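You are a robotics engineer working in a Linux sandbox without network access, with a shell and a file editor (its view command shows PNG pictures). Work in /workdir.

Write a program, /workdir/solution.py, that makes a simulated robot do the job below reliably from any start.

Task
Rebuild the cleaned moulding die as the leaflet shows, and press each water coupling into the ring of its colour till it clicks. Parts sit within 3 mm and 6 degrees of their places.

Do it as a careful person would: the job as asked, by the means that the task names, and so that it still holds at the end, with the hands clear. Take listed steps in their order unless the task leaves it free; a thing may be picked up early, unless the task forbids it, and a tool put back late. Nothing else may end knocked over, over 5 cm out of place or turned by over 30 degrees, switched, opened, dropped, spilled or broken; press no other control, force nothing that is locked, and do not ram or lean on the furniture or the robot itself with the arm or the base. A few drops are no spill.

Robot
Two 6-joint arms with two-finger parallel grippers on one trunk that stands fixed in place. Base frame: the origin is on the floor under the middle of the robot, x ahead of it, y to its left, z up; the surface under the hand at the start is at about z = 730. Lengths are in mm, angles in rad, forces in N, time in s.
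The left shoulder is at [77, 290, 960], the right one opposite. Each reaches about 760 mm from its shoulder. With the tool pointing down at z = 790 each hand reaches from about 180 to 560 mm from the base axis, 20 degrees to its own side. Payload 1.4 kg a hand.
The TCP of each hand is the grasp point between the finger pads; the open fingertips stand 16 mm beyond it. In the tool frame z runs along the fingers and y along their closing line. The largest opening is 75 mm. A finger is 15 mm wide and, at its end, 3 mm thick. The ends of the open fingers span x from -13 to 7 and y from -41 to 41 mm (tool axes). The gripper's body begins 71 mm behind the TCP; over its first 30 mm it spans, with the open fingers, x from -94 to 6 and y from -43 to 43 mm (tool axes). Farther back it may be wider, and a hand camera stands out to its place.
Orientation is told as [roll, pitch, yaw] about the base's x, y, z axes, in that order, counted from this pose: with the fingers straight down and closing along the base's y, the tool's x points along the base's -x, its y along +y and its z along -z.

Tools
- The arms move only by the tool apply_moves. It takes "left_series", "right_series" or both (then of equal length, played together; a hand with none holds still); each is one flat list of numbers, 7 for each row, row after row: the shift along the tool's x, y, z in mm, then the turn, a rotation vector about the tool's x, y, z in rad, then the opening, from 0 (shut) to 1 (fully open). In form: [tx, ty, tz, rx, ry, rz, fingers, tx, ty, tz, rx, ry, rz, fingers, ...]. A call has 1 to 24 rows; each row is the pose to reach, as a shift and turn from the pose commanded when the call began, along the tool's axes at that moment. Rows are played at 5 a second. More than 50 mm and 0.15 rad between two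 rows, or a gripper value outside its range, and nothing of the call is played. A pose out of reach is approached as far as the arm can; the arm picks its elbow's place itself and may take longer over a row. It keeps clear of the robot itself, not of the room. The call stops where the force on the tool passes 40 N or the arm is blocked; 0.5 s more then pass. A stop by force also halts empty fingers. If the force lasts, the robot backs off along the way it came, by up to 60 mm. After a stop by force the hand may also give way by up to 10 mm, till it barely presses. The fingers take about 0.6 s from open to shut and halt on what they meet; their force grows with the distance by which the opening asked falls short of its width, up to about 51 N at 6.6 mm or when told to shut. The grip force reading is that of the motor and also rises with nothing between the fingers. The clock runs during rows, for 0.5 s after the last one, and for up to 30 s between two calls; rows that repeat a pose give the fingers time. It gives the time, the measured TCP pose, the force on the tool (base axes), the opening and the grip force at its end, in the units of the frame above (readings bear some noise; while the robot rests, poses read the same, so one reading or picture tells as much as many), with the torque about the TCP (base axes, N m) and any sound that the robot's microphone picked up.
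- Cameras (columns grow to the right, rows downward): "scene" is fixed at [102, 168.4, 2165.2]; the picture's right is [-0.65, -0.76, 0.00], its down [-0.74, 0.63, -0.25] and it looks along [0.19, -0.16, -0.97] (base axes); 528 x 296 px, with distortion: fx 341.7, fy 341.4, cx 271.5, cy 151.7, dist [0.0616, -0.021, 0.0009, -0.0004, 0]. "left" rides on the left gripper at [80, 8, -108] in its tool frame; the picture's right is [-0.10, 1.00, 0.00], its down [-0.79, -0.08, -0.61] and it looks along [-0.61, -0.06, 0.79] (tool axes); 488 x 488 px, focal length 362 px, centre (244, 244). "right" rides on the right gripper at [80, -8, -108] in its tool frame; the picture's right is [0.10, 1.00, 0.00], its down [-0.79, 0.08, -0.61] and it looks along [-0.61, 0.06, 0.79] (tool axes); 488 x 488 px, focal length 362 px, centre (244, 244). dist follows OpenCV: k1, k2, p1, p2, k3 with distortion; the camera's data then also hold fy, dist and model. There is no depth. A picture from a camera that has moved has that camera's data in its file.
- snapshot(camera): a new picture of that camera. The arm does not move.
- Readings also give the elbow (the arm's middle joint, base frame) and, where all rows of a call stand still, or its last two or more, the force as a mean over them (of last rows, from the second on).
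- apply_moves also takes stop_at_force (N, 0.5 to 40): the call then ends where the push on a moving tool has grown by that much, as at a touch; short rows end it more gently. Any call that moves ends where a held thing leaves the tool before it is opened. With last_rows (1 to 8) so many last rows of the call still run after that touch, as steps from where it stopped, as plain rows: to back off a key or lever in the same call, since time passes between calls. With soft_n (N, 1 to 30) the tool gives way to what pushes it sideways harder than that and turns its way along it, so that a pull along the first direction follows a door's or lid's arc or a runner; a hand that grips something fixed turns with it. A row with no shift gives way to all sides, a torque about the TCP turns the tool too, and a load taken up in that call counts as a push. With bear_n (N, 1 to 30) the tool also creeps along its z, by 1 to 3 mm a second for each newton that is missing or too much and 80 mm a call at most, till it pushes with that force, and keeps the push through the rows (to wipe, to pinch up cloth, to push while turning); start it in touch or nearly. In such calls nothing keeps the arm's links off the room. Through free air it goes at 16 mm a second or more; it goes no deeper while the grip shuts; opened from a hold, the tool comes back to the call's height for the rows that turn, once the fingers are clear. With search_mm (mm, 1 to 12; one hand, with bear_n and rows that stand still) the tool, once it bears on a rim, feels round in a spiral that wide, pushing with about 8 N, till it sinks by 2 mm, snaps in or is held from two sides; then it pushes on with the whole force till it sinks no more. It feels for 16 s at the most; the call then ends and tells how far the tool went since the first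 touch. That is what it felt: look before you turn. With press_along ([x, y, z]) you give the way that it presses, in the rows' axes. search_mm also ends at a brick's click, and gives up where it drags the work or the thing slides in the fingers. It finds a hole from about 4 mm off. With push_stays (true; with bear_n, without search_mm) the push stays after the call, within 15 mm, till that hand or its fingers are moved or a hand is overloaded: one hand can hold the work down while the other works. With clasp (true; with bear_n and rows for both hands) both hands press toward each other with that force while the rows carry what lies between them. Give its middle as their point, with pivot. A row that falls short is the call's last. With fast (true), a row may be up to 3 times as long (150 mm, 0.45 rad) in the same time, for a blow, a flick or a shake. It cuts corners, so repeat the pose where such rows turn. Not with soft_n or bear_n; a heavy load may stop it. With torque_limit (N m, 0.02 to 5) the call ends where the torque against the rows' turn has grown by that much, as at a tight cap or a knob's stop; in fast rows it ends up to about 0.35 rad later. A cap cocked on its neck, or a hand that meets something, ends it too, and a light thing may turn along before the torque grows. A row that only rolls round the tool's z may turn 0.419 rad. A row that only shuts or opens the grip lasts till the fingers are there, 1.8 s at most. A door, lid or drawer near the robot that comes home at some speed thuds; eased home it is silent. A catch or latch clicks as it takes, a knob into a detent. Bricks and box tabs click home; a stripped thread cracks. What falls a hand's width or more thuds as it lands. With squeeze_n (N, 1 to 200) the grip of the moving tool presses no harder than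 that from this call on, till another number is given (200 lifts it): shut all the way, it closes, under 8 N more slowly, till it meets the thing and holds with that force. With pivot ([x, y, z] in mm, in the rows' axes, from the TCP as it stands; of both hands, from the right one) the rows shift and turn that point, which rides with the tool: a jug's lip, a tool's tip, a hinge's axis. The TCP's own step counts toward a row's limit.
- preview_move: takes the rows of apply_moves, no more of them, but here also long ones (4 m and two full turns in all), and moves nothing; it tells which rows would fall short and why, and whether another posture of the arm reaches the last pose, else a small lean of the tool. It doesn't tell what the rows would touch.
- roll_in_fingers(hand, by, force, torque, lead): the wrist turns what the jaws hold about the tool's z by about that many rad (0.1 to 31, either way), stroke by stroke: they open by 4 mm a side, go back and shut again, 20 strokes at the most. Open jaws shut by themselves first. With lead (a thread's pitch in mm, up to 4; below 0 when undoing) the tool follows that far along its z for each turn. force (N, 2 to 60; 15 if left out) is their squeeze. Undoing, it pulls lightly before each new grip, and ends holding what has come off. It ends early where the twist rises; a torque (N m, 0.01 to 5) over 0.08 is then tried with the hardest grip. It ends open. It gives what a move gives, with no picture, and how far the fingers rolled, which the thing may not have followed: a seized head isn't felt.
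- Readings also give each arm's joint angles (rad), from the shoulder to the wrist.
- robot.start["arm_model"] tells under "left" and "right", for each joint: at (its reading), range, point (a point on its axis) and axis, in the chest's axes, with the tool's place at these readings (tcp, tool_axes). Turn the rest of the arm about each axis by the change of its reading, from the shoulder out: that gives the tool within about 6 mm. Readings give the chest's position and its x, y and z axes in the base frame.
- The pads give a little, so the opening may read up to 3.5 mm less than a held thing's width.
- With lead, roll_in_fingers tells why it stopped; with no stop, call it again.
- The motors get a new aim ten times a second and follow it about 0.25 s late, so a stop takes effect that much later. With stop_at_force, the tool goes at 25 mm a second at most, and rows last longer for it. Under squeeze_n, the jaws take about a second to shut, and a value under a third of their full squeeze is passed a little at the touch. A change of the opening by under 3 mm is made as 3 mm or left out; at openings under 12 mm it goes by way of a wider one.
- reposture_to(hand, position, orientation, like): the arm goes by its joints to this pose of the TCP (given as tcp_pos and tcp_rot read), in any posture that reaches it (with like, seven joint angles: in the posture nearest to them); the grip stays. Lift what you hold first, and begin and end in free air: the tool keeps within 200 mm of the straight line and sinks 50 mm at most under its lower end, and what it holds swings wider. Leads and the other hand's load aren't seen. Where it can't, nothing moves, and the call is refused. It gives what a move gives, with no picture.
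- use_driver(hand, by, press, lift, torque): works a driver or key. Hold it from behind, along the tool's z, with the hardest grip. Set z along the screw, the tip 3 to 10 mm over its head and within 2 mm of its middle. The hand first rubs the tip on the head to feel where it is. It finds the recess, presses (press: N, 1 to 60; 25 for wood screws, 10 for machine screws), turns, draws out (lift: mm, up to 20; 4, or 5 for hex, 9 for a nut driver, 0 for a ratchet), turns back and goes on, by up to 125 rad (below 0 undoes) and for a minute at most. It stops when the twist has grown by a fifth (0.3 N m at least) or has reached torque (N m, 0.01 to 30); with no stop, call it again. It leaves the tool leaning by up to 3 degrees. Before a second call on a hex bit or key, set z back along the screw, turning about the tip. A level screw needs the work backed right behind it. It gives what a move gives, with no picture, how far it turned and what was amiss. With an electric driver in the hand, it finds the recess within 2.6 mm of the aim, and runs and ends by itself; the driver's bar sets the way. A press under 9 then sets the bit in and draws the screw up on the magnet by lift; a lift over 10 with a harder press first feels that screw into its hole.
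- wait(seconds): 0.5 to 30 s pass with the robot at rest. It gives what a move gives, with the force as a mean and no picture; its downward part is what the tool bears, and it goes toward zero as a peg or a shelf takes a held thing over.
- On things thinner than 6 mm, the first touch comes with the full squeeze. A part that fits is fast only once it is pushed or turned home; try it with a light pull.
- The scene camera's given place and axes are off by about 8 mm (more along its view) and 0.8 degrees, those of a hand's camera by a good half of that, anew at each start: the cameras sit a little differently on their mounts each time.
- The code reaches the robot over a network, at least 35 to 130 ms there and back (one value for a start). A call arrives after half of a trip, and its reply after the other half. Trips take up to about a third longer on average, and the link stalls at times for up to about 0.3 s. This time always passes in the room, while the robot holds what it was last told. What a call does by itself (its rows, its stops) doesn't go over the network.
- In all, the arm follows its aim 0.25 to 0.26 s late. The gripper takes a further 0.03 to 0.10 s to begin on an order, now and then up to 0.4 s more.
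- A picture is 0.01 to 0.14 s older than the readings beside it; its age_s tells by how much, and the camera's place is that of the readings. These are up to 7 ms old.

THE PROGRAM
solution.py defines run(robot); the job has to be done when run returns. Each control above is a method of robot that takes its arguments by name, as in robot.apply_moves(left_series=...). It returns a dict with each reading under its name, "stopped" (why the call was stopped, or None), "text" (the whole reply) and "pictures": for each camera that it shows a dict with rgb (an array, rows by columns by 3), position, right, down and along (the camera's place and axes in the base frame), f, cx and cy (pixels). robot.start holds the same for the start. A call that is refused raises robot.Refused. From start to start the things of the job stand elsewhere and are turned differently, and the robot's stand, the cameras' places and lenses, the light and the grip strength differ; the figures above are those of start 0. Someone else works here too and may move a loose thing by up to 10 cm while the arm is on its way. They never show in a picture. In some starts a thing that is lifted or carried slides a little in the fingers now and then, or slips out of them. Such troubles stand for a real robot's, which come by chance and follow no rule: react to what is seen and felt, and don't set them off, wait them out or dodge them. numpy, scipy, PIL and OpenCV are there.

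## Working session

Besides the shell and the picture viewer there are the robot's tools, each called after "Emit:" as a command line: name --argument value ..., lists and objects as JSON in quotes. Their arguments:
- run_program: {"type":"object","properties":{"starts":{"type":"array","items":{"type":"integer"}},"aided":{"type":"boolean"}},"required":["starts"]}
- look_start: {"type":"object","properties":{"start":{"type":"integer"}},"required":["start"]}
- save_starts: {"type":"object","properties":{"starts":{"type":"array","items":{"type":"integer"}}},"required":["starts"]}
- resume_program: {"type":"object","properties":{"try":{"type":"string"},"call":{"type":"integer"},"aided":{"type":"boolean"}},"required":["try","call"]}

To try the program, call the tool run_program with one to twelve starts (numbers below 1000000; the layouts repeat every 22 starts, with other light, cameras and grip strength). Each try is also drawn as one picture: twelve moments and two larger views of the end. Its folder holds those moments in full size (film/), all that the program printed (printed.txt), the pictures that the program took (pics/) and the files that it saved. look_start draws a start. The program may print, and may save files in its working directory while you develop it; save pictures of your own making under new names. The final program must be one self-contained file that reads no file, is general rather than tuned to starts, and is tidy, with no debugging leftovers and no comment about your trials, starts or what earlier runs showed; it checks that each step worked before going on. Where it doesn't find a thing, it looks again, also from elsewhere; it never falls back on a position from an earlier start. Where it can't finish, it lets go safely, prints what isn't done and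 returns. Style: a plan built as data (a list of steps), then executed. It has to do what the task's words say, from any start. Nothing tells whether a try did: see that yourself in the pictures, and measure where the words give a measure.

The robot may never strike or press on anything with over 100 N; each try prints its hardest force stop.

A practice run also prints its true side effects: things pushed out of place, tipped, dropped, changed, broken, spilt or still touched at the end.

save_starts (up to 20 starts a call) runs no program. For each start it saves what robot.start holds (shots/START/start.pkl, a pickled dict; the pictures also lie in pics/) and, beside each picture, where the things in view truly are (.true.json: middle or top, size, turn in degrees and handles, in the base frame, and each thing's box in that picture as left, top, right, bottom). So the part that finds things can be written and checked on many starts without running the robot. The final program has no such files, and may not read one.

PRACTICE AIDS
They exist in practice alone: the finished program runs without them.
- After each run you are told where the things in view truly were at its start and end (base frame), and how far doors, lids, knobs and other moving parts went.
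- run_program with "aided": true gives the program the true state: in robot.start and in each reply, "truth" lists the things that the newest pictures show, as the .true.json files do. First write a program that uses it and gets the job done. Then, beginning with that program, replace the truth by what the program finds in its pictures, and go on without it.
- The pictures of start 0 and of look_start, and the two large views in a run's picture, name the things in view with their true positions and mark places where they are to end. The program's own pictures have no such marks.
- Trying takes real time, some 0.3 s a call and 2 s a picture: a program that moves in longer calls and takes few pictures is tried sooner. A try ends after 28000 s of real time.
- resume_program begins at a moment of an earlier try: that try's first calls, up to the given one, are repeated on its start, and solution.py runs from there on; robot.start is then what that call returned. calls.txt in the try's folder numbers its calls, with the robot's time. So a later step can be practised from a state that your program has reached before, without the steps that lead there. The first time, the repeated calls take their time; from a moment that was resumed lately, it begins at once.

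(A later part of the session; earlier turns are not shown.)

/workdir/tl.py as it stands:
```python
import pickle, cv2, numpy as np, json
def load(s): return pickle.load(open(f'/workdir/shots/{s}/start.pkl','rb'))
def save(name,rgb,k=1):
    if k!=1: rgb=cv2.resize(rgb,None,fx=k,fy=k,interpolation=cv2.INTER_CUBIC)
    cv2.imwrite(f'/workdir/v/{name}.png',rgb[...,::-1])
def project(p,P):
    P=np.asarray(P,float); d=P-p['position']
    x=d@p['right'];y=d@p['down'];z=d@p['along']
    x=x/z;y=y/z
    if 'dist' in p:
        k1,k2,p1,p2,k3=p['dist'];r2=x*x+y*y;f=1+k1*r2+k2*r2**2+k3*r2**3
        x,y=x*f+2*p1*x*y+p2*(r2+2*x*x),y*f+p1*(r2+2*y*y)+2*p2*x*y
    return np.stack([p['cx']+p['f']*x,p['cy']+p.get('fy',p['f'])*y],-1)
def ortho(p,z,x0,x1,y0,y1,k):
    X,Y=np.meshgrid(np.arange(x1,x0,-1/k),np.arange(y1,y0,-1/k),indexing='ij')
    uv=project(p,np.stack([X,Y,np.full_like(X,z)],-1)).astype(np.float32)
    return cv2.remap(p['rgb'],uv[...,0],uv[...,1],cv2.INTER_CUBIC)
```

View /workdir/v/o.png

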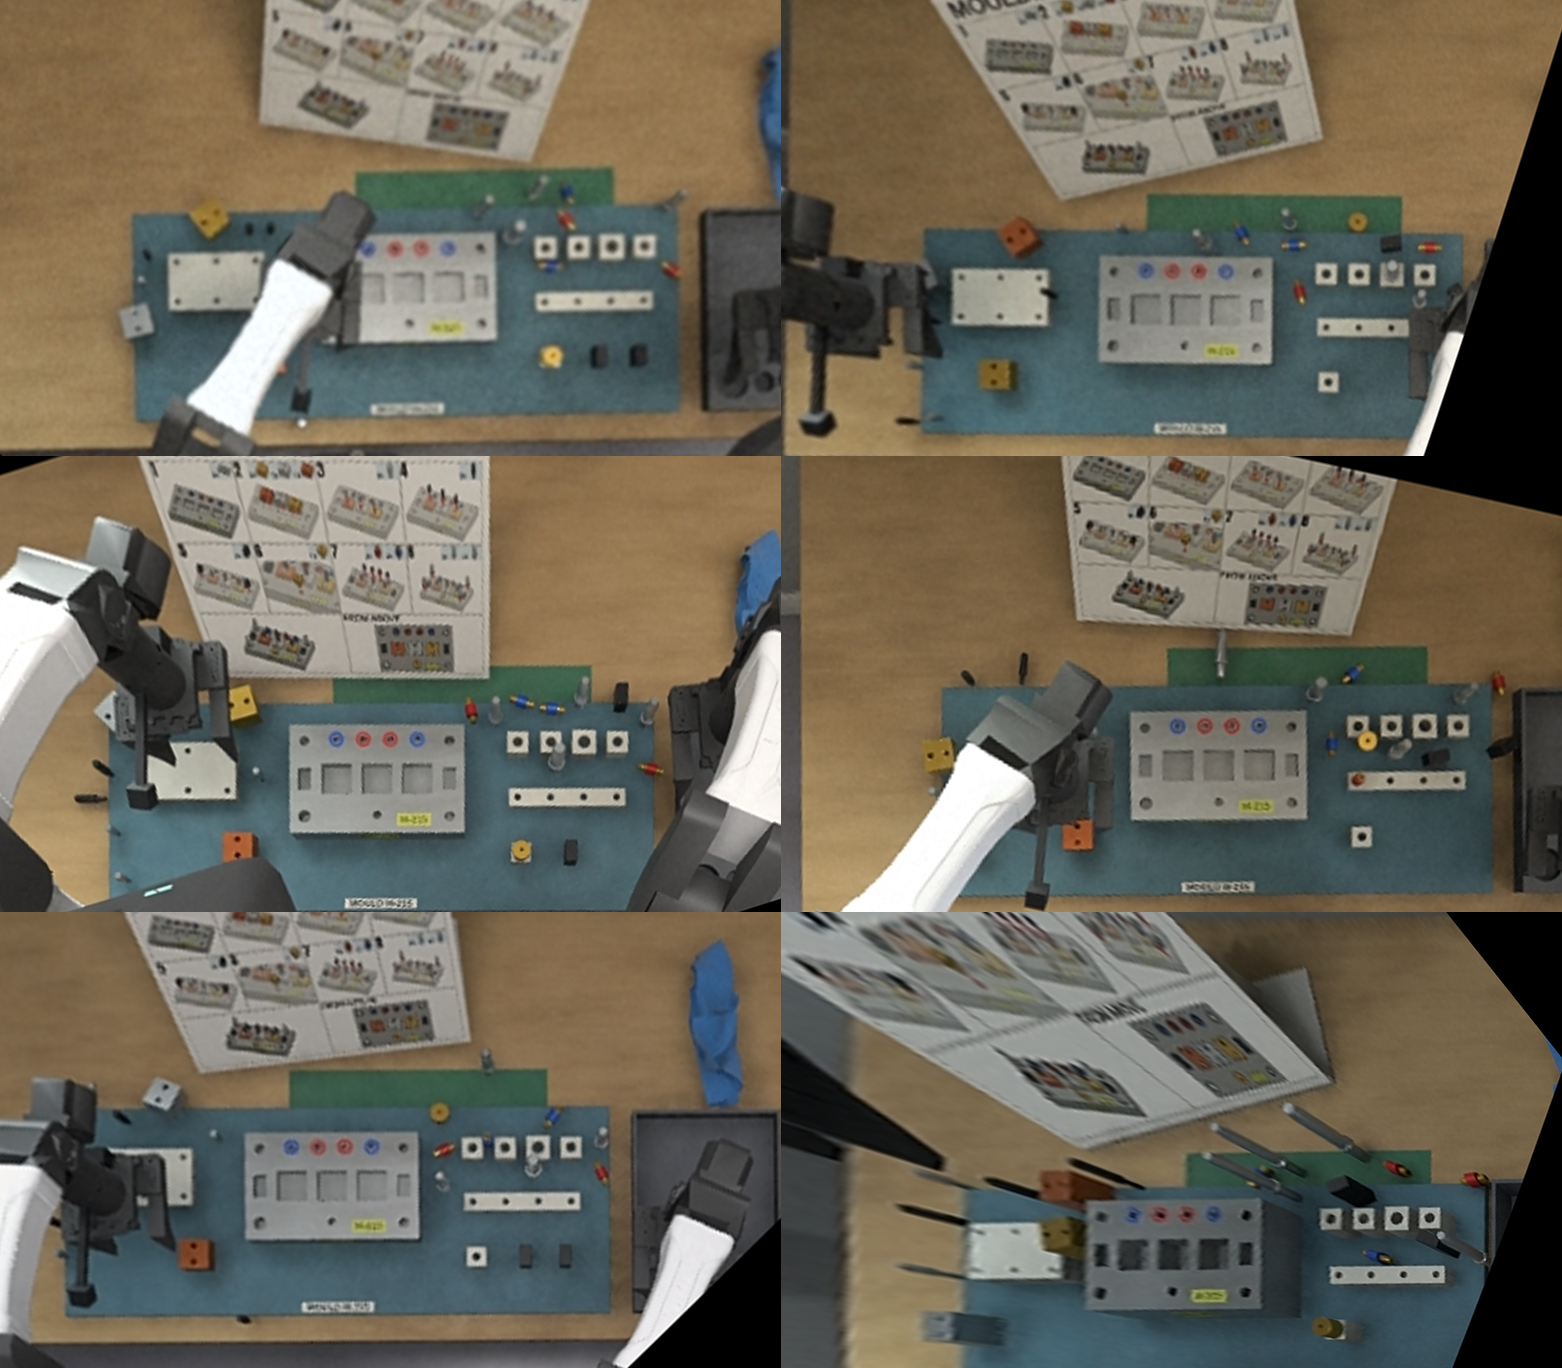

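```bash
cd /workdir
cat > base.py <<'E'
import numpy as np, pickle
from scipy.spatial.transform import Rotation as Rot
R0=np.diag([-1.,1,-1])
def rpy(r): return Rot.from_euler('xyz',r).as_matrix()@R0
def to_rpy(R): return Rot.from_matrix(R@R0).as_euler('xyz')
class Arm:
    def __init__(s,robot,side):
        s.robot=robot;s.side=side;s.r=robot.start
        s.p=s.pos.copy();s.R=s.rot.copy();s.g=s.r[side+'_finger_gap']/75
    @property
    def pos(s): return np.array(s.r[s.side+'_tcp_pos'],float)
    @property
    def rot(s): return rpy(s.r[s.side+'_tcp_rot'])
    @property
    def force(s): return np.array(s.r[s.side+'_wrist_force'],float)
    @property
    def gap(s): return s.r[s.side+'_finger_gap']
    def move(s,p=None,R=None,g=None,step=40,hold=0,**kw):
        p=s.p if p is None else np.array(p,float);R=s.R if R is None else R;g=s.g if g is None else g
        while True:
            d=s.R.T@(p-s.p);w=Rot.from_matrix(s.R.T@R).as_rotvec()
            n=max(1,int(np.ceil(max(np.linalg.norm(d)/step,np.linalg.norm(w)/0.14))))
            m=min(n,24-hold)
            rows=[[*(d*i/n),*(w*i/n),min(1,g)] for i in range(1,m+1)]
            rows+= [rows[-1]]*hold
            s.r=s.robot.apply_moves(**{s.side+'_series':[float(x) for r in rows for x in r]},**kw)
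            s.p=s.p+s.R@d*m/n;s.R=s.R@Rot.from_rotvec(w*m/n).as_matrix();s.g=g
            if m==n or s.r['stopped']: return s.r
    def snap(s):
        return s.robot.snapshot(camera=s.side)
E
cat base.py > solution.py; cat >> solution.py <<'E'
def run(robot):
    L=Arm(robot,'left');Rr=Arm(robot,'right')
    log=[]
    def shot(a,tag):
        r=a.snap();log.append((tag,r)); print(tag,a.p.round(1),to_rpy(a.R).round(3),a.pos,a.r[a.side+'_tcp_rot'],a.force,a.r['stopped'],list(a.r['pictures']),r['time'] if 'time' in r else None)
    r=L.move([420,60,960]);print(r['text']);shot(L,'die')
    print(log[-1][1]['text'])
    for p,e in [([520,60,1000],-0.5),([560,120,960],-0.6),([560,20,960],-0.6),([600,120,1010],-0.6),([600,20,1010],-0.6),([540,100,900],-0.6),([540,0,900],-0.6)]:
        L.move(p,rpy([0,e,0]));shot(L,'leaf')
    L.move([400,0,960],rpy([0,0,0]));shot(L,'die')
    L.move([440,0,900]);shot(L,'die')
    L.move([440,0,900],g=0,hold=3);shot(L,'die')
    L.move([400,300,960],g=1);shot(L,'left')
    Rr.move([450,-300,960]);shot(Rr,'right')
    Rr.move([520,-280,900]);shot(Rr,'right')
    pickle.dump(log,open('log.pkl','wb'))
E
```

```text
(no output)
```

Emit:
run_program --starts '[0]' --aided true

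```text
start 0: the program ran to its end; ended at 21 s after 28 calls; force stops 0; side effects: none; picture: runs/003_start0/film.png
truly, at the start (base frame, mm): copper insert middle [328.0, 180.0, 753.0], turned -90.0 degrees; short core pin middle [446.0, 126.0, 754.0], turned 155.0 degrees; tall core pin middle [486.0, 362.0, 761.0], turned 138.0 degrees; steel insert middle [387.0, 381.0, 753.0], turned 103.0 degrees; tall core pin middle [523.0, 176.0, 761.0], turned -25.0 degrees; brass insert middle [541.0, 267.0, 753.0], turned 38.0 degrees; tall core pin middle [522.0, 208.0, 761.0], turned 151.0 degrees; thick guide pillar middle [507.0, -189.0, 774.0], turned -173.0 degrees; guide pillar middle [546.0, -145.0, 774.0], turned -105.0 degrees; guide pillar middle [576.0, -227.0, 766.0], turned -102.0 degrees; guide pillar middle [550.0, -429.0, 774.0], turned 8.0 degrees; lock block middle [323.0, -320.0, 753.0], turned -90.0 degrees; lock block middle [323.0, -380.0, 753.0], turned -90.0 degrees; sprue bush middle [323.0, -245.0, 754.0], turned -90.0 degrees; blue water coupling middle [576.0, -279.0, 739.0], turned -47.0 degrees; red water coupling middle [532.0, -275.0, 747.0], turned 126.0 degrees
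truly, at the end (base frame, mm): copper insert middle [328.0, 180.0, 753.0], turned -90.0 degrees; tall core pin middle [486.0, 362.0, 761.0], turned 138.0 degrees; steel insert middle [387.0, 381.0, 753.0], turned 103.0 degrees; tall core pin middle [523.0, 176.0, 761.0], turned -25.0 degrees; brass insert middle [541.0, 267.0, 753.0], turned 38.0 degrees; short core pin middle [449.0, 372.0, 754.0], turned -79.0 degrees; tall core pin middle [522.0, 208.0, 761.0], turned 151.0 degrees; thick guide pillar middle [507.0, -189.0, 774.0], turned -173.0 degrees; guide pillar middle [546.0, -145.0, 774.0], turned -105.0 degrees; guide pillar middle [576.0, -227.0, 766.0], turned -102.0 degrees; lock block middle [323.0, -320.0, 753.0], turned -90.0 degrees; sprue bush middle [323.0, -245.0, 754.0], turned -90.0 degrees; blue water coupling middle [576.0, -279.0, 739.0], turned -47.0 degrees; red water coupling middle [532.0, -275.0, 747.0], turned 126.0 degrees; blue water coupling middle [463.0, -251.0, 746.0], turned -7.0 degrees; die plate middle [428.0, -30.0, 755.0], turned -90.0 degrees
e: 1.4
left_tcp_pos: [409.3, 65.8, 960.4]
left_tcp_rot: [-0.021, -0.018, 0.0]
left_wrist_force: [-1.9, 1.9, -0.7]
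left_ft_torque: [0.0, -0.01, -0.01]
left_finger_gap: 75.0
left_grip_force: 0.0
left_joint angles: [0.534, 0.778, 0.0, 0.819, 1.52, 1.562, 0.534]
left_elbow: [237.1, 195.0, 1147.9]
left hand out of reach, approached as far as the arm can: row 4 (row 4: joint 4 at its end (1 is at the shoulder); short by 12.0 mm and 0.0 rad)
right_tcp_pos: [246.4, -479.6, 965.6]
right_tcp_rot: [-0.005, 0.005, 0.005]
right_wrist_force: [-0.7, -0.6, -0.4]
right_ft_torque: [-0.02, 0.0, 0.02]
right_finger_gap: 75.0
right_grip_force: 0.1
right_joint angles: [-0.658, 0.079, 0.0, 1.801, 1.262, 1.578, -0.663]
right_elbow: [92.0, -325.0, 1222.9]
left joints allow a turn about the tool's z of: [0.175, -1.571]
chest position: [-0.2, -0.1, 960.0]
chest axes: [[1.0, 0.0, 0.0], [0.0, 1.0, 0.0], [0.0, 0.0, 1.0]]
die [420.  60. 960.] [-0.011  0.    -0.002] [409.3  65.8 960.4] [-0.021, -0.018, 0.0] [-1.9  1.9 -0.7] None [] None
taken
leaf [ 520.   60. 1000.] [ 0.  -0.5  0. ] [508.7  65.3 992.1] [-0.003, -0.492, -0.002] [ 2.5 -1.8  1.6] None [] None
leaf [560. 120. 960.] [ 0.  -0.6  0. ] [549.7 127.6 953.1] [0.002, -0.59, 0.005] [ 1.  -0.4  0.3] None [] None
leaf [560.  20. 960.] [ 0.  -0.6  0. ] [546.5  27.  963.2] [-0.019, -0.608, 0.005] [-2.6  1.6 -0.5] None [] None
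leaf [ 600.  120. 1010.] [ 0.  -0.6  0. ] [ 586.3  119.9 1015.7] [-0.016, -0.634, 0.016] [-1.5 -0.1 -0.7] None [] None
leaf [ 600.   20. 1010.] [ 0.  -0.6  0. ] [ 584.3  119.8 1009.2] [-0.004, -0.611, 0.009] [0.8 0.3 1.4] None [] None
leaf [540. 100. 900.] [ 0.  -0.6  0. ] [527.8 194.9 893.8] [-0.002, -0.604, 0.007] [1.7 0.3 0.2] None [] None
leaf [540.  -0. 900.] [ 0.  -0.6  0. ] [524.2  95.7 898.6] [-0.014, -0.609, 0.005] [-1.4  1.3 -0.3] None [] None
die [400.   0. 960.] [-0.  0. -0.] [384.6  98.7 953. ] [0.003, -0.011, -0.002] [-0.3  0.3  0.4] None [] None
die [440.  -0. 900.] [-0.  0. -0.] [423.6  97.9 898.4] [0.0, -0.012, 0.0] [-3.   0.4  0.6] None [] None
die [440.   0. 900.] [-0.  0. -0.] [424.7  98.2 897.6] [0.0, -0.012, 0.003] [-1.   1.4 -0.9] None [] None
left [400. 300. 960.] [-0.  0. -0.] [382.4 399.1 950.8] [0.007, 0.007, 0.005] [-2.4 -0.5 -1. ] None [] None
right [ 450. -300.  960.] [-0.005  0.005  0.005] [ 489.1 -300.9  955.4] [0.0, -0.164, 0.007] [-2.3  0.1 -2.3] None [] None
right [ 520. -280.  900.] [-0.005  0.005  0.005] [ 592.3 -280.5  911.2] [0.012, -0.349, 0.005] [-4.9 -0.1 -3.1] None [] None
```

```bash
cd /workdir; ls runs/003_start0 runs/003_start0/pics; cat runs/003_start0/calls.txt | cut -c1-200 | tail -8; python3 -c "
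from tl import *
log=pickle.load(open('runs/003_start0/log.pkl','rb'))
print(log[0][1].keys())
ims=[list(r['pictures'].values())[0]['rgb'][::-1,::-1] for t,r in log]
save('o',np.vstack([np.hstack(ims[i:i+3]) for i in (0,3,6)]))
"
```

```text
runs/003_start0:
calls.txt
film
film.png
log.pkl
pics
printed.txt
solution.py

runs/003_start0/pics:
000_left.json
000_left.png
000_right.json
000_right.png
000_scene.json
000_scene.png
002_left.json
002_left.png
004_left.json
004_left.png
006_left.json
006_left.png
009_left.json
009_left.png
011_left.json
011_left.png
013_left.json
013_left.png
015_left.json
015_left.png
017_left.json
017_left.png
020_left.json
020_left.png
022_left.json
022_left.png
024_left.json
024_left.png
027_left.json
027_left.png
029_right.json
029_right.png
031_right.json
031_right.png
21 15.0 s apply_moves
22 15.1 s snapshot
23 17.3 s apply_moves
24 17.3 s snapshot
25 19.3 s apply_moves
26 19.4 s snapshot
27 20.6 s apply_moves
28 20.7 s snapshot
dict_keys(['stopped', 'text', 'taken', 'truth', 'pictures'])
```

View /workdir/v/o.png

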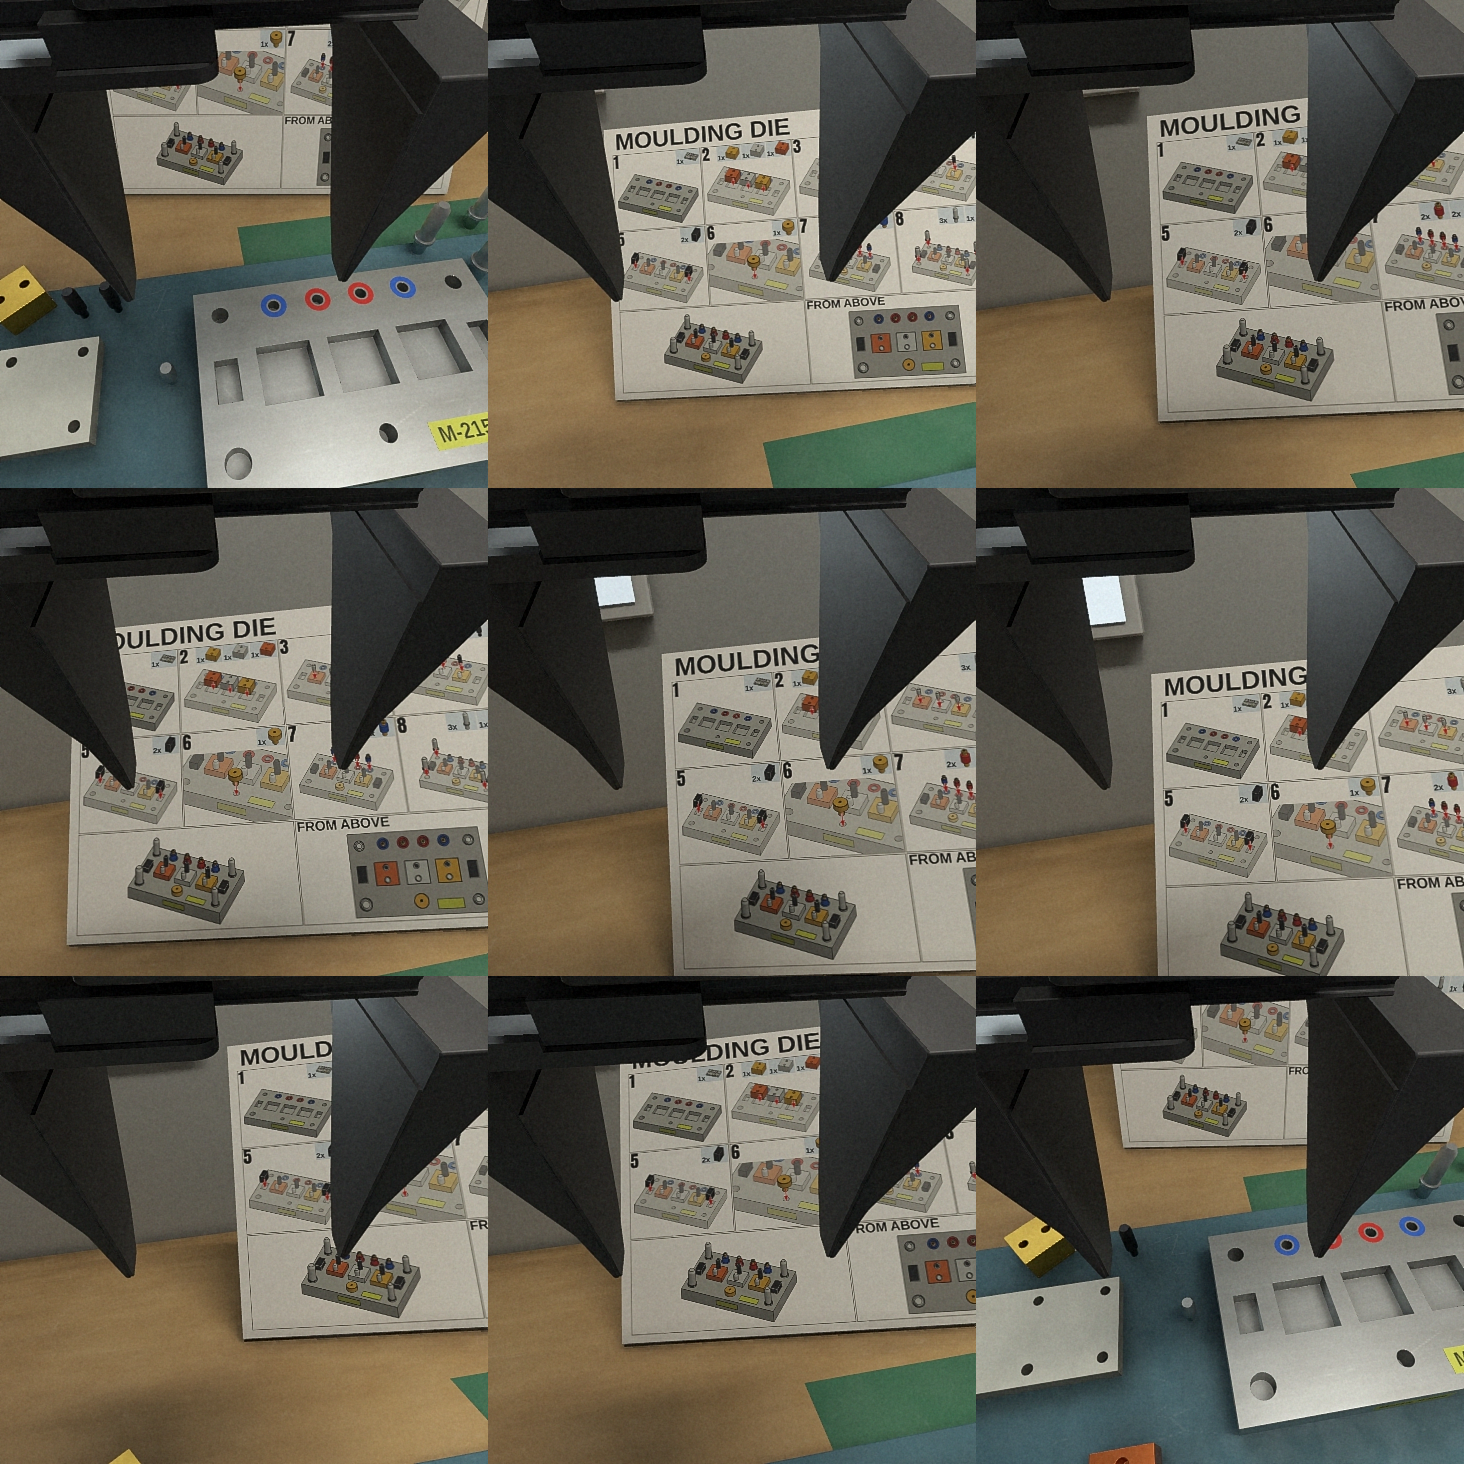

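```bash
cd /workdir; python3 -c "
from tl import *
log=pickle.load(open('runs/003_start0/log.pkl','rb'))
print(log[0][1]['taken']); print([t for t in log[9][1]['truth'] if 'die' in t['name']]); print(set(t['name'] for l in log for t in l[1]['truth']))
ims=[list(r['pictures'].values())[0]['rgb'][::-1,::-1] for t,r in log]
save('o',np.vstack([np.hstack(ims[9:12]),np.hstack([ims[12],ims[13],ims[13]*0])]))
"
cat > kin.py <<'E'
import numpy as np
from scipy.spatial.transform import Rotation as Rot
R0=np.diag([-1.,1,-1])
def rpy(r): return Rot.from_euler('xyz',r).as_matrix()@R0
def to_rpy(R): return Rot.from_matrix(R@R0).as_euler('xyz')
def skew(a): return np.array([[0,-a[2],a[1]],[a[2],0,-a[0]],[-a[1],a[0],0]])
def expm(w):
    t=np.linalg.norm(w)
    if t<1e-12: return np.eye(3)
    K=skew(np.asarray(w)/t); return np.eye(3)+np.sin(t)*K+(1-np.cos(t))*K@K
def logm(R): return Rot.from_matrix(R).as_rotvec()
J6=[0,1,3,4,5,6]
class Kin:
    def __init__(s,start,side):
        m=start['arm_model'][side]
        s.at=np.array(m['at'])[J6];s.rng=np.array(m['range'])[J6]
        s.pt=np.array(m['point'])[J6]+[0,0,960];s.ax=np.array(m['axis'])[J6];s.ax/=np.linalg.norm(s.ax,axis=1)[:,None]
        s.tcp=np.array(m['tcp'])+[0,0,960];u,_,v=np.linalg.svd(np.array(m['tool_axes']).T);s.R=u@v
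    def fk(s,q,full=False):
        R=np.eye(3);t=np.zeros(3);P=[];A=[]
        for i in range(6):
            P.append(R@s.pt[i]+t);A.append(R@s.ax[i])
            E=expm(s.ax[i]*(q[i]-s.at[i]));t=t+R@(s.pt[i]-E@s.pt[i]);R=R@E
        p=R@s.tcp+t
        return (p,R@s.R,np.array(P),np.array(A)) if full else (p,R@s.R)
    def ik(s,p,R,q=None):
        q=np.array(s.at if q is None else q,float)
        for _ in range(60):
            p1,R1,P,A=s.fk(q,True)
            e=np.r_[p-p1,200*logm(R@R1.T)]
            if np.linalg.norm(e)<0.05:break
            J=np.vstack([np.cross(A,p1-P).T,200*A.T])
            d=np.linalg.solve(J.T@J+25*np.eye(6),J.T@e);d*=min(1,0.4/np.abs(d).max())
            q=np.clip(q+d,s.rng[:,0],s.rng[:,1])
        return q,np.linalg.norm(e)
E
python3 -c "
from kin import *; from tl import *
np.set_printoptions(precision=3,suppress=True,linewidth=150)
for side in ['left','right']:
  for s in (0,5):
    k=Kin(load(s),side)
    p,R,P,A=k.fk([0,0,np.pi/2,np.pi/2,np.pi/2,0],True);print(side,p,to_rpy(R));print(np.c_[P,A])
k=Kin(load(0),'left')
for z in (750,800,850,900,950):
  for e in (0.8,0.4,0,-0.2,-0.4,-0.6,-0.8,-1.2,-1.5):
    ok=[r for r in range(60,800,20) if k.ik(np.array([60.+r,300,z]),rpy([0,e,0]),[0,.5,1.5,1,1.57,0])[1]<0.5]
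    print(z,e,(min(ok),max(ok)) if ok else None,end='; ')
  print()
"
```

```text
[]
{'sprue bush', 'die leaflet', 'thick guide pillar', 'guide pillar', 'mould kit board', 'short core pin', 'tall core pin', 'lock block', 'brass insert', 'blue water coupling', 'copper insert', 'die plate', 'red water coupling', 'lens case', 'steel insert'}
left [ 280.981  300.069 1043.725] [ 0. -0.  0.]
[[  60.     300.     919.1      0.       0.      -1.   ]
 [  79.997  300.021  960.      -0.       1.       0.   ]
 [  79.985  299.965 1224.052   -0.       1.      -0.   ]
 [ 324.977  299.982 1284.021   -0.       1.      -0.   ]
 [ 364.472  299.974 1210.       1.       0.       0.   ]
 [ 325.017  299.984 1174.718   -0.      -0.       1.   ]]
left [ 281.01   300.052 1043.7  ] [-0. -0.  0.]
[[  60.     300.     919.1      0.       0.      -1.   ]
 [  79.99   300.009  960.      -0.       1.       0.   ]
 [  79.974  300.011 1224.038   -0.       1.       0.   ]
 [ 324.993  300.02  1283.972   -0.       1.       0.   ]
 [ 364.459  300.006 1209.99     1.       0.       0.   ]
 [ 325.014  300.01  1174.671   -0.       0.       1.   ]]
right [ 281.006 -299.948 1043.758] [-0. -0.  0.]
[[  60.    -300.     919.1      0.       0.       1.   ]
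 [  79.962 -300.001  960.      -0.       1.       0.   ]
 [  80.024 -299.971 1224.022   -0.       1.      -0.   ]
 [ 325.065 -299.976 1283.993   -0.       1.      -0.   ]
 [ 364.499 -300.047 1210.041   -1.      -0.      -0.   ]
 [ 325.021 -299.992 1174.692    0.       0.      -1.   ]]
right [ 281.075 -299.989 1043.735] [ 0.  0. -0.]
[[  60.    -300.     919.1      0.       0.       1.   ]
 [  79.958 -299.977  960.       0.       1.       0.   ]
 [  80.01  -300.02  1223.964    0.       1.       0.   ]
 [ 325.054 -300.026 1283.971    0.       1.      -0.   ]
 [ 364.538 -299.975 1210.009   -1.       0.       0.   ]
 [ 325.077 -300.012 1174.67    -0.       0.      -1.   ]]
750 0.8 (60, 280); 750 0.4 (60, 380); 750 0 (60, 480); 750 -0.2 (120, 540); 750 -0.4 (160, 580); 750 -0.6 (220, 620); 750 -0.8 (260, 660); 750 -1.2 (420, 720); 750 -1.5 (560, 740); 
800 0.8 (60, 260); 800 0.4 (60, 380); 800 0 (60, 480); 800 -0.2 (60, 520); 800 -0.4 (120, 580); 800 -0.6 (180, 620); 800 -0.8 (240, 660); 800 -1.2 (360, 740); 800 -1.5 (540, 760); 
850 0.8 (60, 220); 850 0.4 (60, 340); 850 0 (60, 460); 850 -0.2 (60, 520); 850 -0.4 (60, 560); 850 -0.6 (100, 620); 850 -0.8 (140, 660); 850 -1.2 (320, 740); 850 -1.5 (500, 760); 
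900 0.8 (60, 160); 900 0.4 (60, 300); 900 0 (60, 440); 900 -0.2 (60, 500); 900 -0.4 (60, 540); 900 -0.6 (60, 600); 900 -0.8 (120, 640); 900 -1.2 (280, 740); 900 -1.5 (400, 760); 
950 0.8 None; 950 0.4 (60, 220); 950 0 (60, 400); 950 -0.2 (60, 480); 950 -0.4 (60, 520); 950 -0.6 (60, 580); 950 -0.8 (80, 640); 950 -1.2 (200, 720); 950 -1.5 (340, 760); 
```

View /workdir/v/o.png

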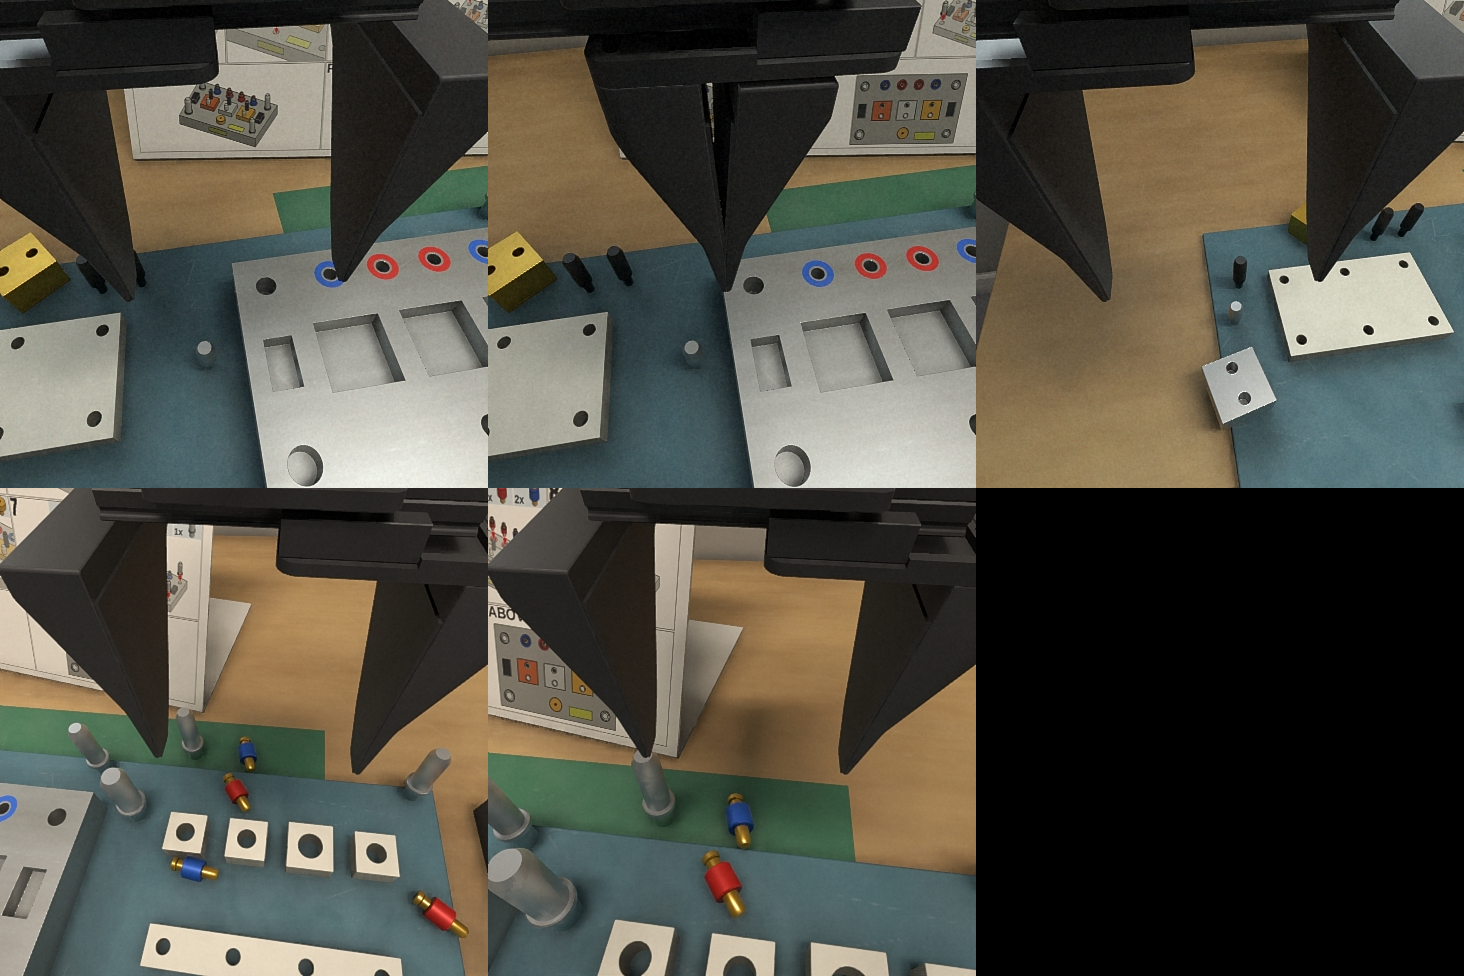

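```bash
cd /workdir; python3 -c "
from tl import *
log=pickle.load(open('runs/003_start0/log.pkl','rb'))
seen=set()
for l in log:
  for t in l[1]['truth']:
    if t['name'] in ('die leaflet','mould kit board','die plate','lens case') and t['name'] not in seen: seen.add(t['name']);print(t)
"
cat > base.py <<'E'
import pickle
class Arm:
    def __init__(s,robot,side):
        s.robot=robot;s.side=side;s.r=robot.start;s.k=Kin(robot.start,side)
        s.p=s.pos.copy();s.R=s.rot.copy();s.g=s.r[side+'_finger_gap']/75
    @property
    def pos(s): return np.array(s.r[s.side+'_tcp_pos'],float)
    @property
    def rot(s): return rpy(s.r[s.side+'_tcp_rot'])
    @property
    def q(s): return np.array(s.r[s.side+'_joint angles'],float)[J6]
    @property
    def force(s): return np.array(s.r[s.side+'_wrist_force'],float)
    @property
    def gap(s): return s.r[s.side+'_finger_gap']
    def rows(s,poses,g,**kw):
        while poses:
            part,poses=poses[:24],poses[24:]
            rows=[[*(s.R.T@(p-s.p)),*logm(s.R.T@R),g] for p,R in part]
            s.r=s.robot.apply_moves(**{s.side+'_series':[float(x) for r in rows for x in r]},**kw)
            s.p,s.R=part[-1];s.g=g
            if 'out of reach' in s.r['text']: print('REACH',[l for l in s.r['text'].split('\n') if 'reach' in l])
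            if s.r['stopped']: print('STOP',s.r['stopped']);break
        return s.r
    def move(s,p=None,R=None,g=None,step=40,hold=0,**kw):
        p=s.p if p is None else np.array(p,float);R=s.R if R is None else R;g=s.g if g is None else g
        d=p-s.p;w=logm(s.R.T@R)
        n=max(1,int(np.ceil(max(np.linalg.norm(d)/step,np.linalg.norm(w)/0.14))))
        return s.rows([(s.p+d*i/n,s.R@expm(w*i/n)) for i in range(1,n+1)]+[(p,R)]*hold,g,**kw)
    def jmove(s,p,R,g=None):
        q0,e0=s.k.ik(s.p,s.R,s.q);q1,e=s.k.ik(np.array(p,float),R,q0)
        if e>0.5: print('no ik',p,e);return None
        for n in range(1,200):
            P=[s.k.fk(q0+(q1-q0)*i/n) for i in range(n+1)]
            if all(np.linalg.norm(a[0]-b[0])<45 and np.linalg.norm(logm(a[1].T@b[1]))<0.14 for a,b in zip(P,P[1:])):break
        return s.rows(P[1:],s.g if g is None else g)
    def snap(s):
        return s.robot.snapshot(camera=s.side)
    def aim(s,target,dist,pitch,yaw,v=-0.25,roll=0):
        R=rpy([roll,pitch,yaw]);sg=1 if s.side=='left' else -1
        al=np.array([-.61,-.06*sg,.79]);dn=np.array([-.79,-.08*sg,-.61]);d=al+v*dn;d/=np.linalg.norm(d)
        return np.array(target)-R@(d*dist+np.array([80,8*sg,-108])),R
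E
cat kin.py base.py > solution.py; cat >> solution.py <<'E'
def run(robot):
    L=Arm(robot,'left');Rr=Arm(robot,'right')
    log=[];rng=np.random.default_rng(1)
    def shot(a,tag):
        r=a.snap();log.append((tag,a.side,a.r,r,a.p,a.R)); print(tag,a.p.round(1),to_rpy(a.R).round(3),a.pos,a.r[a.side+'_tcp_rot'],a.force)
    die=np.array([428,-30,772.])
    for a in (L,Rr):
        sg=1 if a is L else -1;n=0
        while n<22:
            p,R=a.aim(die+rng.uniform(-40,40,3)*[1,1,0],rng.uniform(230,340),rng.uniform(-0.6,0.35),-sg*rng.uniform(-0.7,1.9),-0.3,rng.uniform(-0.4,0.4))
            q,e=a.k.ik(p,R,a.k.at)
            if e>0.3 or p[2]<865 or (np.minimum(q-a.k.rng[:,0],a.k.rng[:,1]-q)<0.05).any() or p[0]>560: continue
            a.jmove(p,R);shot(a,'die');n+=1
        a.jmove([330,sg*330,930],rpy([0,0,0]))
    pickle.dump(log,open('log.pkl','wb'))
E
```

```text
{'name': 'die plate', 'centre': [428.0, -30.0, 755.0], 'size': [260.0, 160.0, 35.0], 'yaw': -90.0, 'tilt': 0, 'foot_top_z': [738.0, 773.0]}
{'name': 'lens case', 'centre': [391.0, -597.0, 745.0], 'size': [226.0, 306.0, 30.0], 'yaw': -90.0, 'tilt': 0, 'foot_top_z': [730.0, 760.0]}
{'name': 'mould kit board', 'centre': [398.0, -30.0, 744.0], 'size': [840.0, 320.0, 29.0], 'yaw': -90.0, 'tilt': 0, 'foot_top_z': [730.0, 759.0]}
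{'name': 'die leaflet', 'centre': [755.0, -32.0, 863.0], 'size': [420.0, 193.0, 265.0], 'yaw': -99.0, 'tilt': 0, 'foot_top_z': [730.0, 995.0]}
```

Emit:
run_program --starts '[0]' --aided true

```text
start 0: the program ran to its end; ended at 109 s after 90 calls; force stops 0; side effects: none; picture: runs/004_start0/film.png
truly, at the start (base frame, mm): copper insert middle [328.0, 180.0, 753.0], turned -90.0 degrees; short core pin middle [446.0, 126.0, 754.0], turned 155.0 degrees; tall core pin middle [486.0, 362.0, 761.0], turned 138.0 degrees; steel insert middle [387.0, 381.0, 753.0], turned 103.0 degrees; tall core pin middle [523.0, 176.0, 761.0], turned -25.0 degrees; brass insert middle [541.0, 267.0, 753.0], turned 38.0 degrees; tall core pin middle [522.0, 208.0, 761.0], turned 151.0 degrees; thick guide pillar middle [507.0, -189.0, 774.0], turned -173.0 degrees; guide pillar middle [546.0, -145.0, 774.0], turned -105.0 degrees; guide pillar middle [576.0, -227.0, 766.0], turned -102.0 degrees; guide pillar middle [550.0, -429.0, 774.0], turned 8.0 degrees; lock block middle [323.0, -320.0, 753.0], turned -90.0 degrees; lock block middle [323.0, -380.0, 753.0], turned -90.0 degrees; sprue bush middle [323.0, -245.0, 754.0], turned -90.0 degrees; blue water coupling middle [576.0, -279.0, 739.0], turned -47.0 degrees; red water coupling middle [532.0, -275.0, 747.0], turned 126.0 degrees
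truly, at the end (base frame, mm): copper insert middle [328.0, 180.0, 753.0], turned -90.0 degrees; short core pin middle [446.0, 126.0, 754.0], turned 155.0 degrees; tall core pin middle [523.0, 176.0, 761.0], turned -25.0 degrees; brass insert middle [541.0, 267.0, 753.0], turned 38.0 degrees; tall core pin middle [522.0, 208.0, 761.0], turned 151.0 degrees; thick guide pillar middle [507.0, -189.0, 774.0], turned -173.0 degrees; guide pillar middle [546.0, -145.0, 774.0], turned -105.0 degrees; guide pillar middle [576.0, -227.0, 766.0], turned -102.0 degrees; guide pillar middle [550.0, -429.0, 774.0], turned 8.0 degrees; lock block middle [323.0, -320.0, 753.0], turned -90.0 degrees; lock block middle [323.0, -380.0, 753.0], turned -90.0 degrees; sprue bush middle [323.0, -245.0, 754.0], turned -90.0 degrees; blue water coupling middle [576.0, -279.0, 739.0], turned -47.0 degrees; red water coupling middle [532.0, -275.0, 747.0], turned 126.0 degrees; red water coupling middle [453.0, -435.0, 746.0], turned -35.0 degrees; blue water coupling middle [463.0, -251.0, 746.0], turned -7.0 degrees
2, -0.558, -1.389] [ 1.4 -1.   0.4]
die [314.5   8.1 910.8] [-0.178 -0.538  0.268] [313.1   8.6 909.8] [-0.176, -0.53, 0.264] [-0.4  1.  -0.6]
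die [435.1 -52.4 921. ] [-0.034 -0.053  1.813] [440.9 -52.  925.9] [-0.065, -0.059, 1.801] [-1.6 -2.4  0.5]
die [ 302.5 -103.1  931.9] [ 0.26  -0.346  0.036] [ 301.8 -102.8  929.8] [0.244, -0.34, 0.047] [1.3 1.5 0.6]
die [ 347.4 -122.2  927.4] [-0.243 -0.431  0.93 ] [ 344.4 -125.1  927.4] [-0.229, -0.43, 0.918] [ 0.  -0.7  0.1]
die [368.5 -61.3 921.2] [ 0.223 -0.086 -0.146] [367.3 -61.  922.9] [0.221, -0.098, -0.14] [-0.3 -0.3  0.6]
die [343.7 -24.  890.5] [-0.099 -0.434  0.562] [343.2 -25.1 887.6] [-0.093, -0.417, 0.555] [ 0.9  0.6 -0.1]
die [ 473.  -162.2  911.6] [ 0.25  -0.551  1.452] [ 517.1 -153.5  911.5] [0.018, -0.595, 1.578] [-1.8  1.1 -2.6]
die [424.1 -47.3 917.4] [-0.095 -0.183  0.944] [425.2 -47.4 916.7] [-0.086, -0.185, 0.946] [2.4 1.4 0. ]
die [370.9 -90.9 915.2] [ 0.373 -0.194 -0.381] [371.7 -90.9 911.6] [0.358, -0.192, -0.368] [0.7 1.1 0.4]
die [401.  -20.5 974.3] [-0.242  0.172  1.847] [400.4 -21.6 975. ] [-0.244, 0.161, 1.838] [-1.1 -2.3 -0.6]
die [370.6 -90.6 881.2] [ 0.112 -0.505  0.539] [369.4 -90.1 877.5] [0.103, -0.494, 0.552] [1.6 1.4 0.1]
die [344.1 -53.9 922.6] [-0.227 -0.335  1.15 ] [343.2 -54.7 919.3] [-0.213, -0.328, 1.136] [ 0.  -0.7 -1.2]
die [320.7 -85.2 971.3] [-0.36   0.09   1.557] [319.4 -87.3 965.5] [-0.341, 0.094, 1.548] [0.3 0.6 0. ]
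die [357.7 -58.1 931.2] [-0.191 -0.307  0.635] [355.4 -60.1 932.3] [-0.203, -0.302, 0.647] [ 0.4 -1.   0.1]
die [402.4 -75.5 897.6] [ 0.24  -0.201  0.529] [400.8 -75.6 898.5] [0.234, -0.206, 0.526] [-1.7 -1.1  0.4]
die [364.3 -12.6 874. ] [-0.29  -0.501  0.324] [362.6 -14.6 867.5] [-0.302, -0.48, 0.332] [0.8 0.5 0.7]
die [417.4 -97.3 938.7] [ 0.334 -0.071  0.4  ] [414.4 -99.2 936.1] [0.33, -0.072, 0.4] [-0.1 -0.4  0.2]
die [ 395.1 -160.   934.3] [-0.15  -0.451  1.269] [ 393.1 -157.8  931.8] [-0.131, -0.443, 1.258] [1.9 0.6 0.7]
die [389.9 -66.5 867. ] [-0.084 -0.446  1.173] [387.  -70.1 869.3] [-0.078, -0.447, 1.168] [-1.1 -0.6  0.1]
die [340.8 -55.  868.8] [ 0.026 -0.443  0.109] [341.3 -56.4 866.6] [0.021, -0.43, 0.112] [ 1.5  0.1 -0.2]
die [298.4 -11.9 884.7] [ 0.2   -0.576 -0.263] [297.3 -14.2 881.3] [0.176, -0.564, -0.246] [0.5 0.  0.1]
die [333.3   4.7 940.3] [-0.104 -0.259 -0.473] [335.9   8.2 939.8] [-0.075, -0.269, -0.471] [-1.9 -2.3 -1.1]
die [312.6 -86.8 930.3] [ 0.028 -0.469  0.403] [312.8 -86.9 927.5] [0.016, -0.462, 0.403] [0.  0.5 0. ]
```

```bash
cd /workdir; head -32 runs/004_start0/printed.txt | cut -c1-260; python3 -c "
from tl import *
log=pickle.load(open('runs/004_start0/log.pkl','rb'))
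ims=[cv2.resize(list(l[3]['pictures'].values())[0]['rgb'][::-1,::-1],(244,244),interpolation=cv2.INTER_AREA) for l in log][::2]
ims+=[ims[0]*0]*2
save('o',np.vstack([np.hstack(ims[i:i+6]) for i in range(0,24,6)]))
"
```

```text
die [320.3  -1.7 949. ] [ 0.262 -0.304 -0.401] [318.4   1.8 949.8] [0.257, -0.302, -0.399] [0.1 0.8 0.2]
die [338.6 -63.  898.3] [ 0.2   -0.407  0.018] [339.4 -61.3 899.7] [0.187, -0.4, 0.019] [-0.6  1.2  0.1]
die [388.9  12.5 890. ] [ 0.09  -0.008 -1.319] [387.6  13.8 886.5] [0.091, 0.004, -1.318] [-1.6  1.2 -0.5]
die [374.3 -13.  888.6] [ 0.282 -0.541 -0.967] [374.7 -11.7 885.3] [0.276, -0.527, -0.967] [ 1.4 -1.8  0.4]
die [454.4  27.9 891.1] [-0.335  0.162  0.203] [455.8  28.7 894.3] [-0.335, 0.141, 0.199] [-2.6  0.3 -0.5]
die [398.6  -1.6 892.3] [ 0.371  0.007 -1.393] [398.   -1.3 886.1] [0.361, 0.016, -1.387] [ 1.5 -0.4  1.1]
die [303.8  43.4 939.5] [-0.341 -0.369  0.032] [304.9  43.2 938.5] [-0.328, -0.367, 0.021] [ 1.5 -0.4  0.5]
die [369.8  -9.4 885.6] [ 0.132 -0.243 -0.394] [369.9  -8.5 888.9] [0.122, -0.253, -0.382] [-0.9  1.9 -0.3]
die [367.3  30.1 938.4] [-0.106 -0.253 -0.466] [369.8  28.8 936.7] [-0.101, -0.25, -0.462] [-1.1  0.5  0.2]
die [324.2 -51.  891.3] [ 0.377 -0.303 -0.799] [321.4 -48.4 894.3] [0.373, -0.3, -0.803] [-1.3  0.8  0.8]
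die [406.3  60.3 901.2] [-0.088 -0.38  -1.487] [406.1  60.6 897.2] [-0.087, -0.37, -1.482] [ 1.8 -0.1 -0.6]
die [393.9  27.6 914.9] [-0.095  0.009 -0.291] [394.5  28.4 917.8] [-0.103, 0.001, -0.295] [-0.1  0.5  0.5]
die [407.2  34.9 953.9] [-0.046 -0.329 -1.245] [408.7  36.8 949.1] [-0.049, -0.31, -1.238] [ 1.1 -1.7  0. ]
die [452.8  82.5 919.6] [-0.199 -0.327 -1.335] [450.6  83.3 921.1] [-0.19, -0.325, -1.332] [-2.4  1.7 -0.7]
die [ 3.263e+02 -2.000e-01  8.671e+02] [-0.247 -0.556  0.245] [3.265e+02 2.000e-01 8.635e+02] [-0.237, -0.548, 0.239] [ 1.3 -2.  -0.5]
die [430.4  13.5 886.7] [-0.192 -0.511 -0.859] [430.2  14.8 888.5] [-0.182, -0.516, -0.859] [-0.4  0.2  0.2]
die [324.5 -28.3 881.2] [-0.227 -0.581  0.487] [324.5 -28.1 877.1] [-0.217, -0.576, 0.477] [ 1.7 -1.1  0.3]
die [459.4  56.1 872.9] [-0.351 -0.58  -1.448] [459.   57.1 876.8] [-0.335, -0.574, -1.455] [-2.2  0.7 -0.1]
die [327.1  48.9 889.4] [-0.129 -0.474 -0.305] [327.8  50.1 887.8] [-0.126, -0.466, -0.309] [-0.1 -0.6 -0.3]
die [395.7   7.6 962.8] [-0.309 -0.009  0.397] [394.6   8.1 963.9] [-0.311, -0.021, 0.389] [-2.2  1.9  0.4]
die [370.3  41.4 897.5] [ 0.229 -0.57  -1.399] [372.   43.  893.8] [0.222, -0.558, -1.389] [ 1.4 -1.   0.4]
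die [314.5   8.1 910.8] [-0.178 -0.538  0.268] [313.1   8.6 909.8] [-0.176, -0.53, 0.264] [-0.4  1.  -0.6]
die [435.1 -52.4 921. ] [-0.034 -0.053  1.813] [440.9 -52.  925.9] [-0.065, -0.059, 1.801] [-1.6 -2.4  0.5]
die [ 302.5 -103.1  931.9] [ 0.26  -0.346  0.036] [ 301.8 -102.8  929.8] [0.244, -0.34, 0.047] [1.3 1.5 0.6]
die [ 347.4 -122.2  927.4] [-0.243 -0.431  0.93 ] [ 344.4 -125.1  927.4] [-0.229, -0.43, 0.918] [ 0.  -0.7  0.1]
die [368.5 -61.3 921.2] [ 0.223 -0.086 -0.146] [367.3 -61.  922.9] [0.221, -0.098, -0.14] [-0.3 -0.3  0.6]
die [343.7 -24.  890.5] [-0.099 -0.434  0.562] [343.2 -25.1 887.6] [-0.093, -0.417, 0.555] [ 0.9  0.6 -0.1]
die [ 473.  -162.2  911.6] [ 0.25  -0.551  1.452] [ 517.1 -153.5  911.5] [0.018, -0.595, 1.578] [-1.8  1.1 -2.6]
die [424.1 -47.3 917.4] [-0.095 -0.183  0.944] [425.2 -47.4 916.7] [-0.086, -0.185, 0.946] [2.4 1.4 0. ]
die [370.9 -90.9 915.2] [ 0.373 -0.194 -0.381] [371.7 -90.9 911.6] [0.358, -0.192, -0.368] [0.7 1.1 0.4]
die [401.  -20.5 974.3] [-0.242  0.172  1.847] [400.4 -21.6 975. ] [-0.244, 0.161, 1.838] [-1.1 -2.3 -0.6]
die [370.6 -90.6 881.2] [ 0.112 -0.505  0.539] [369.4 -90.1 877.5] [0.103, -0.494, 0.552] [1.6 1.4 0.1]
```

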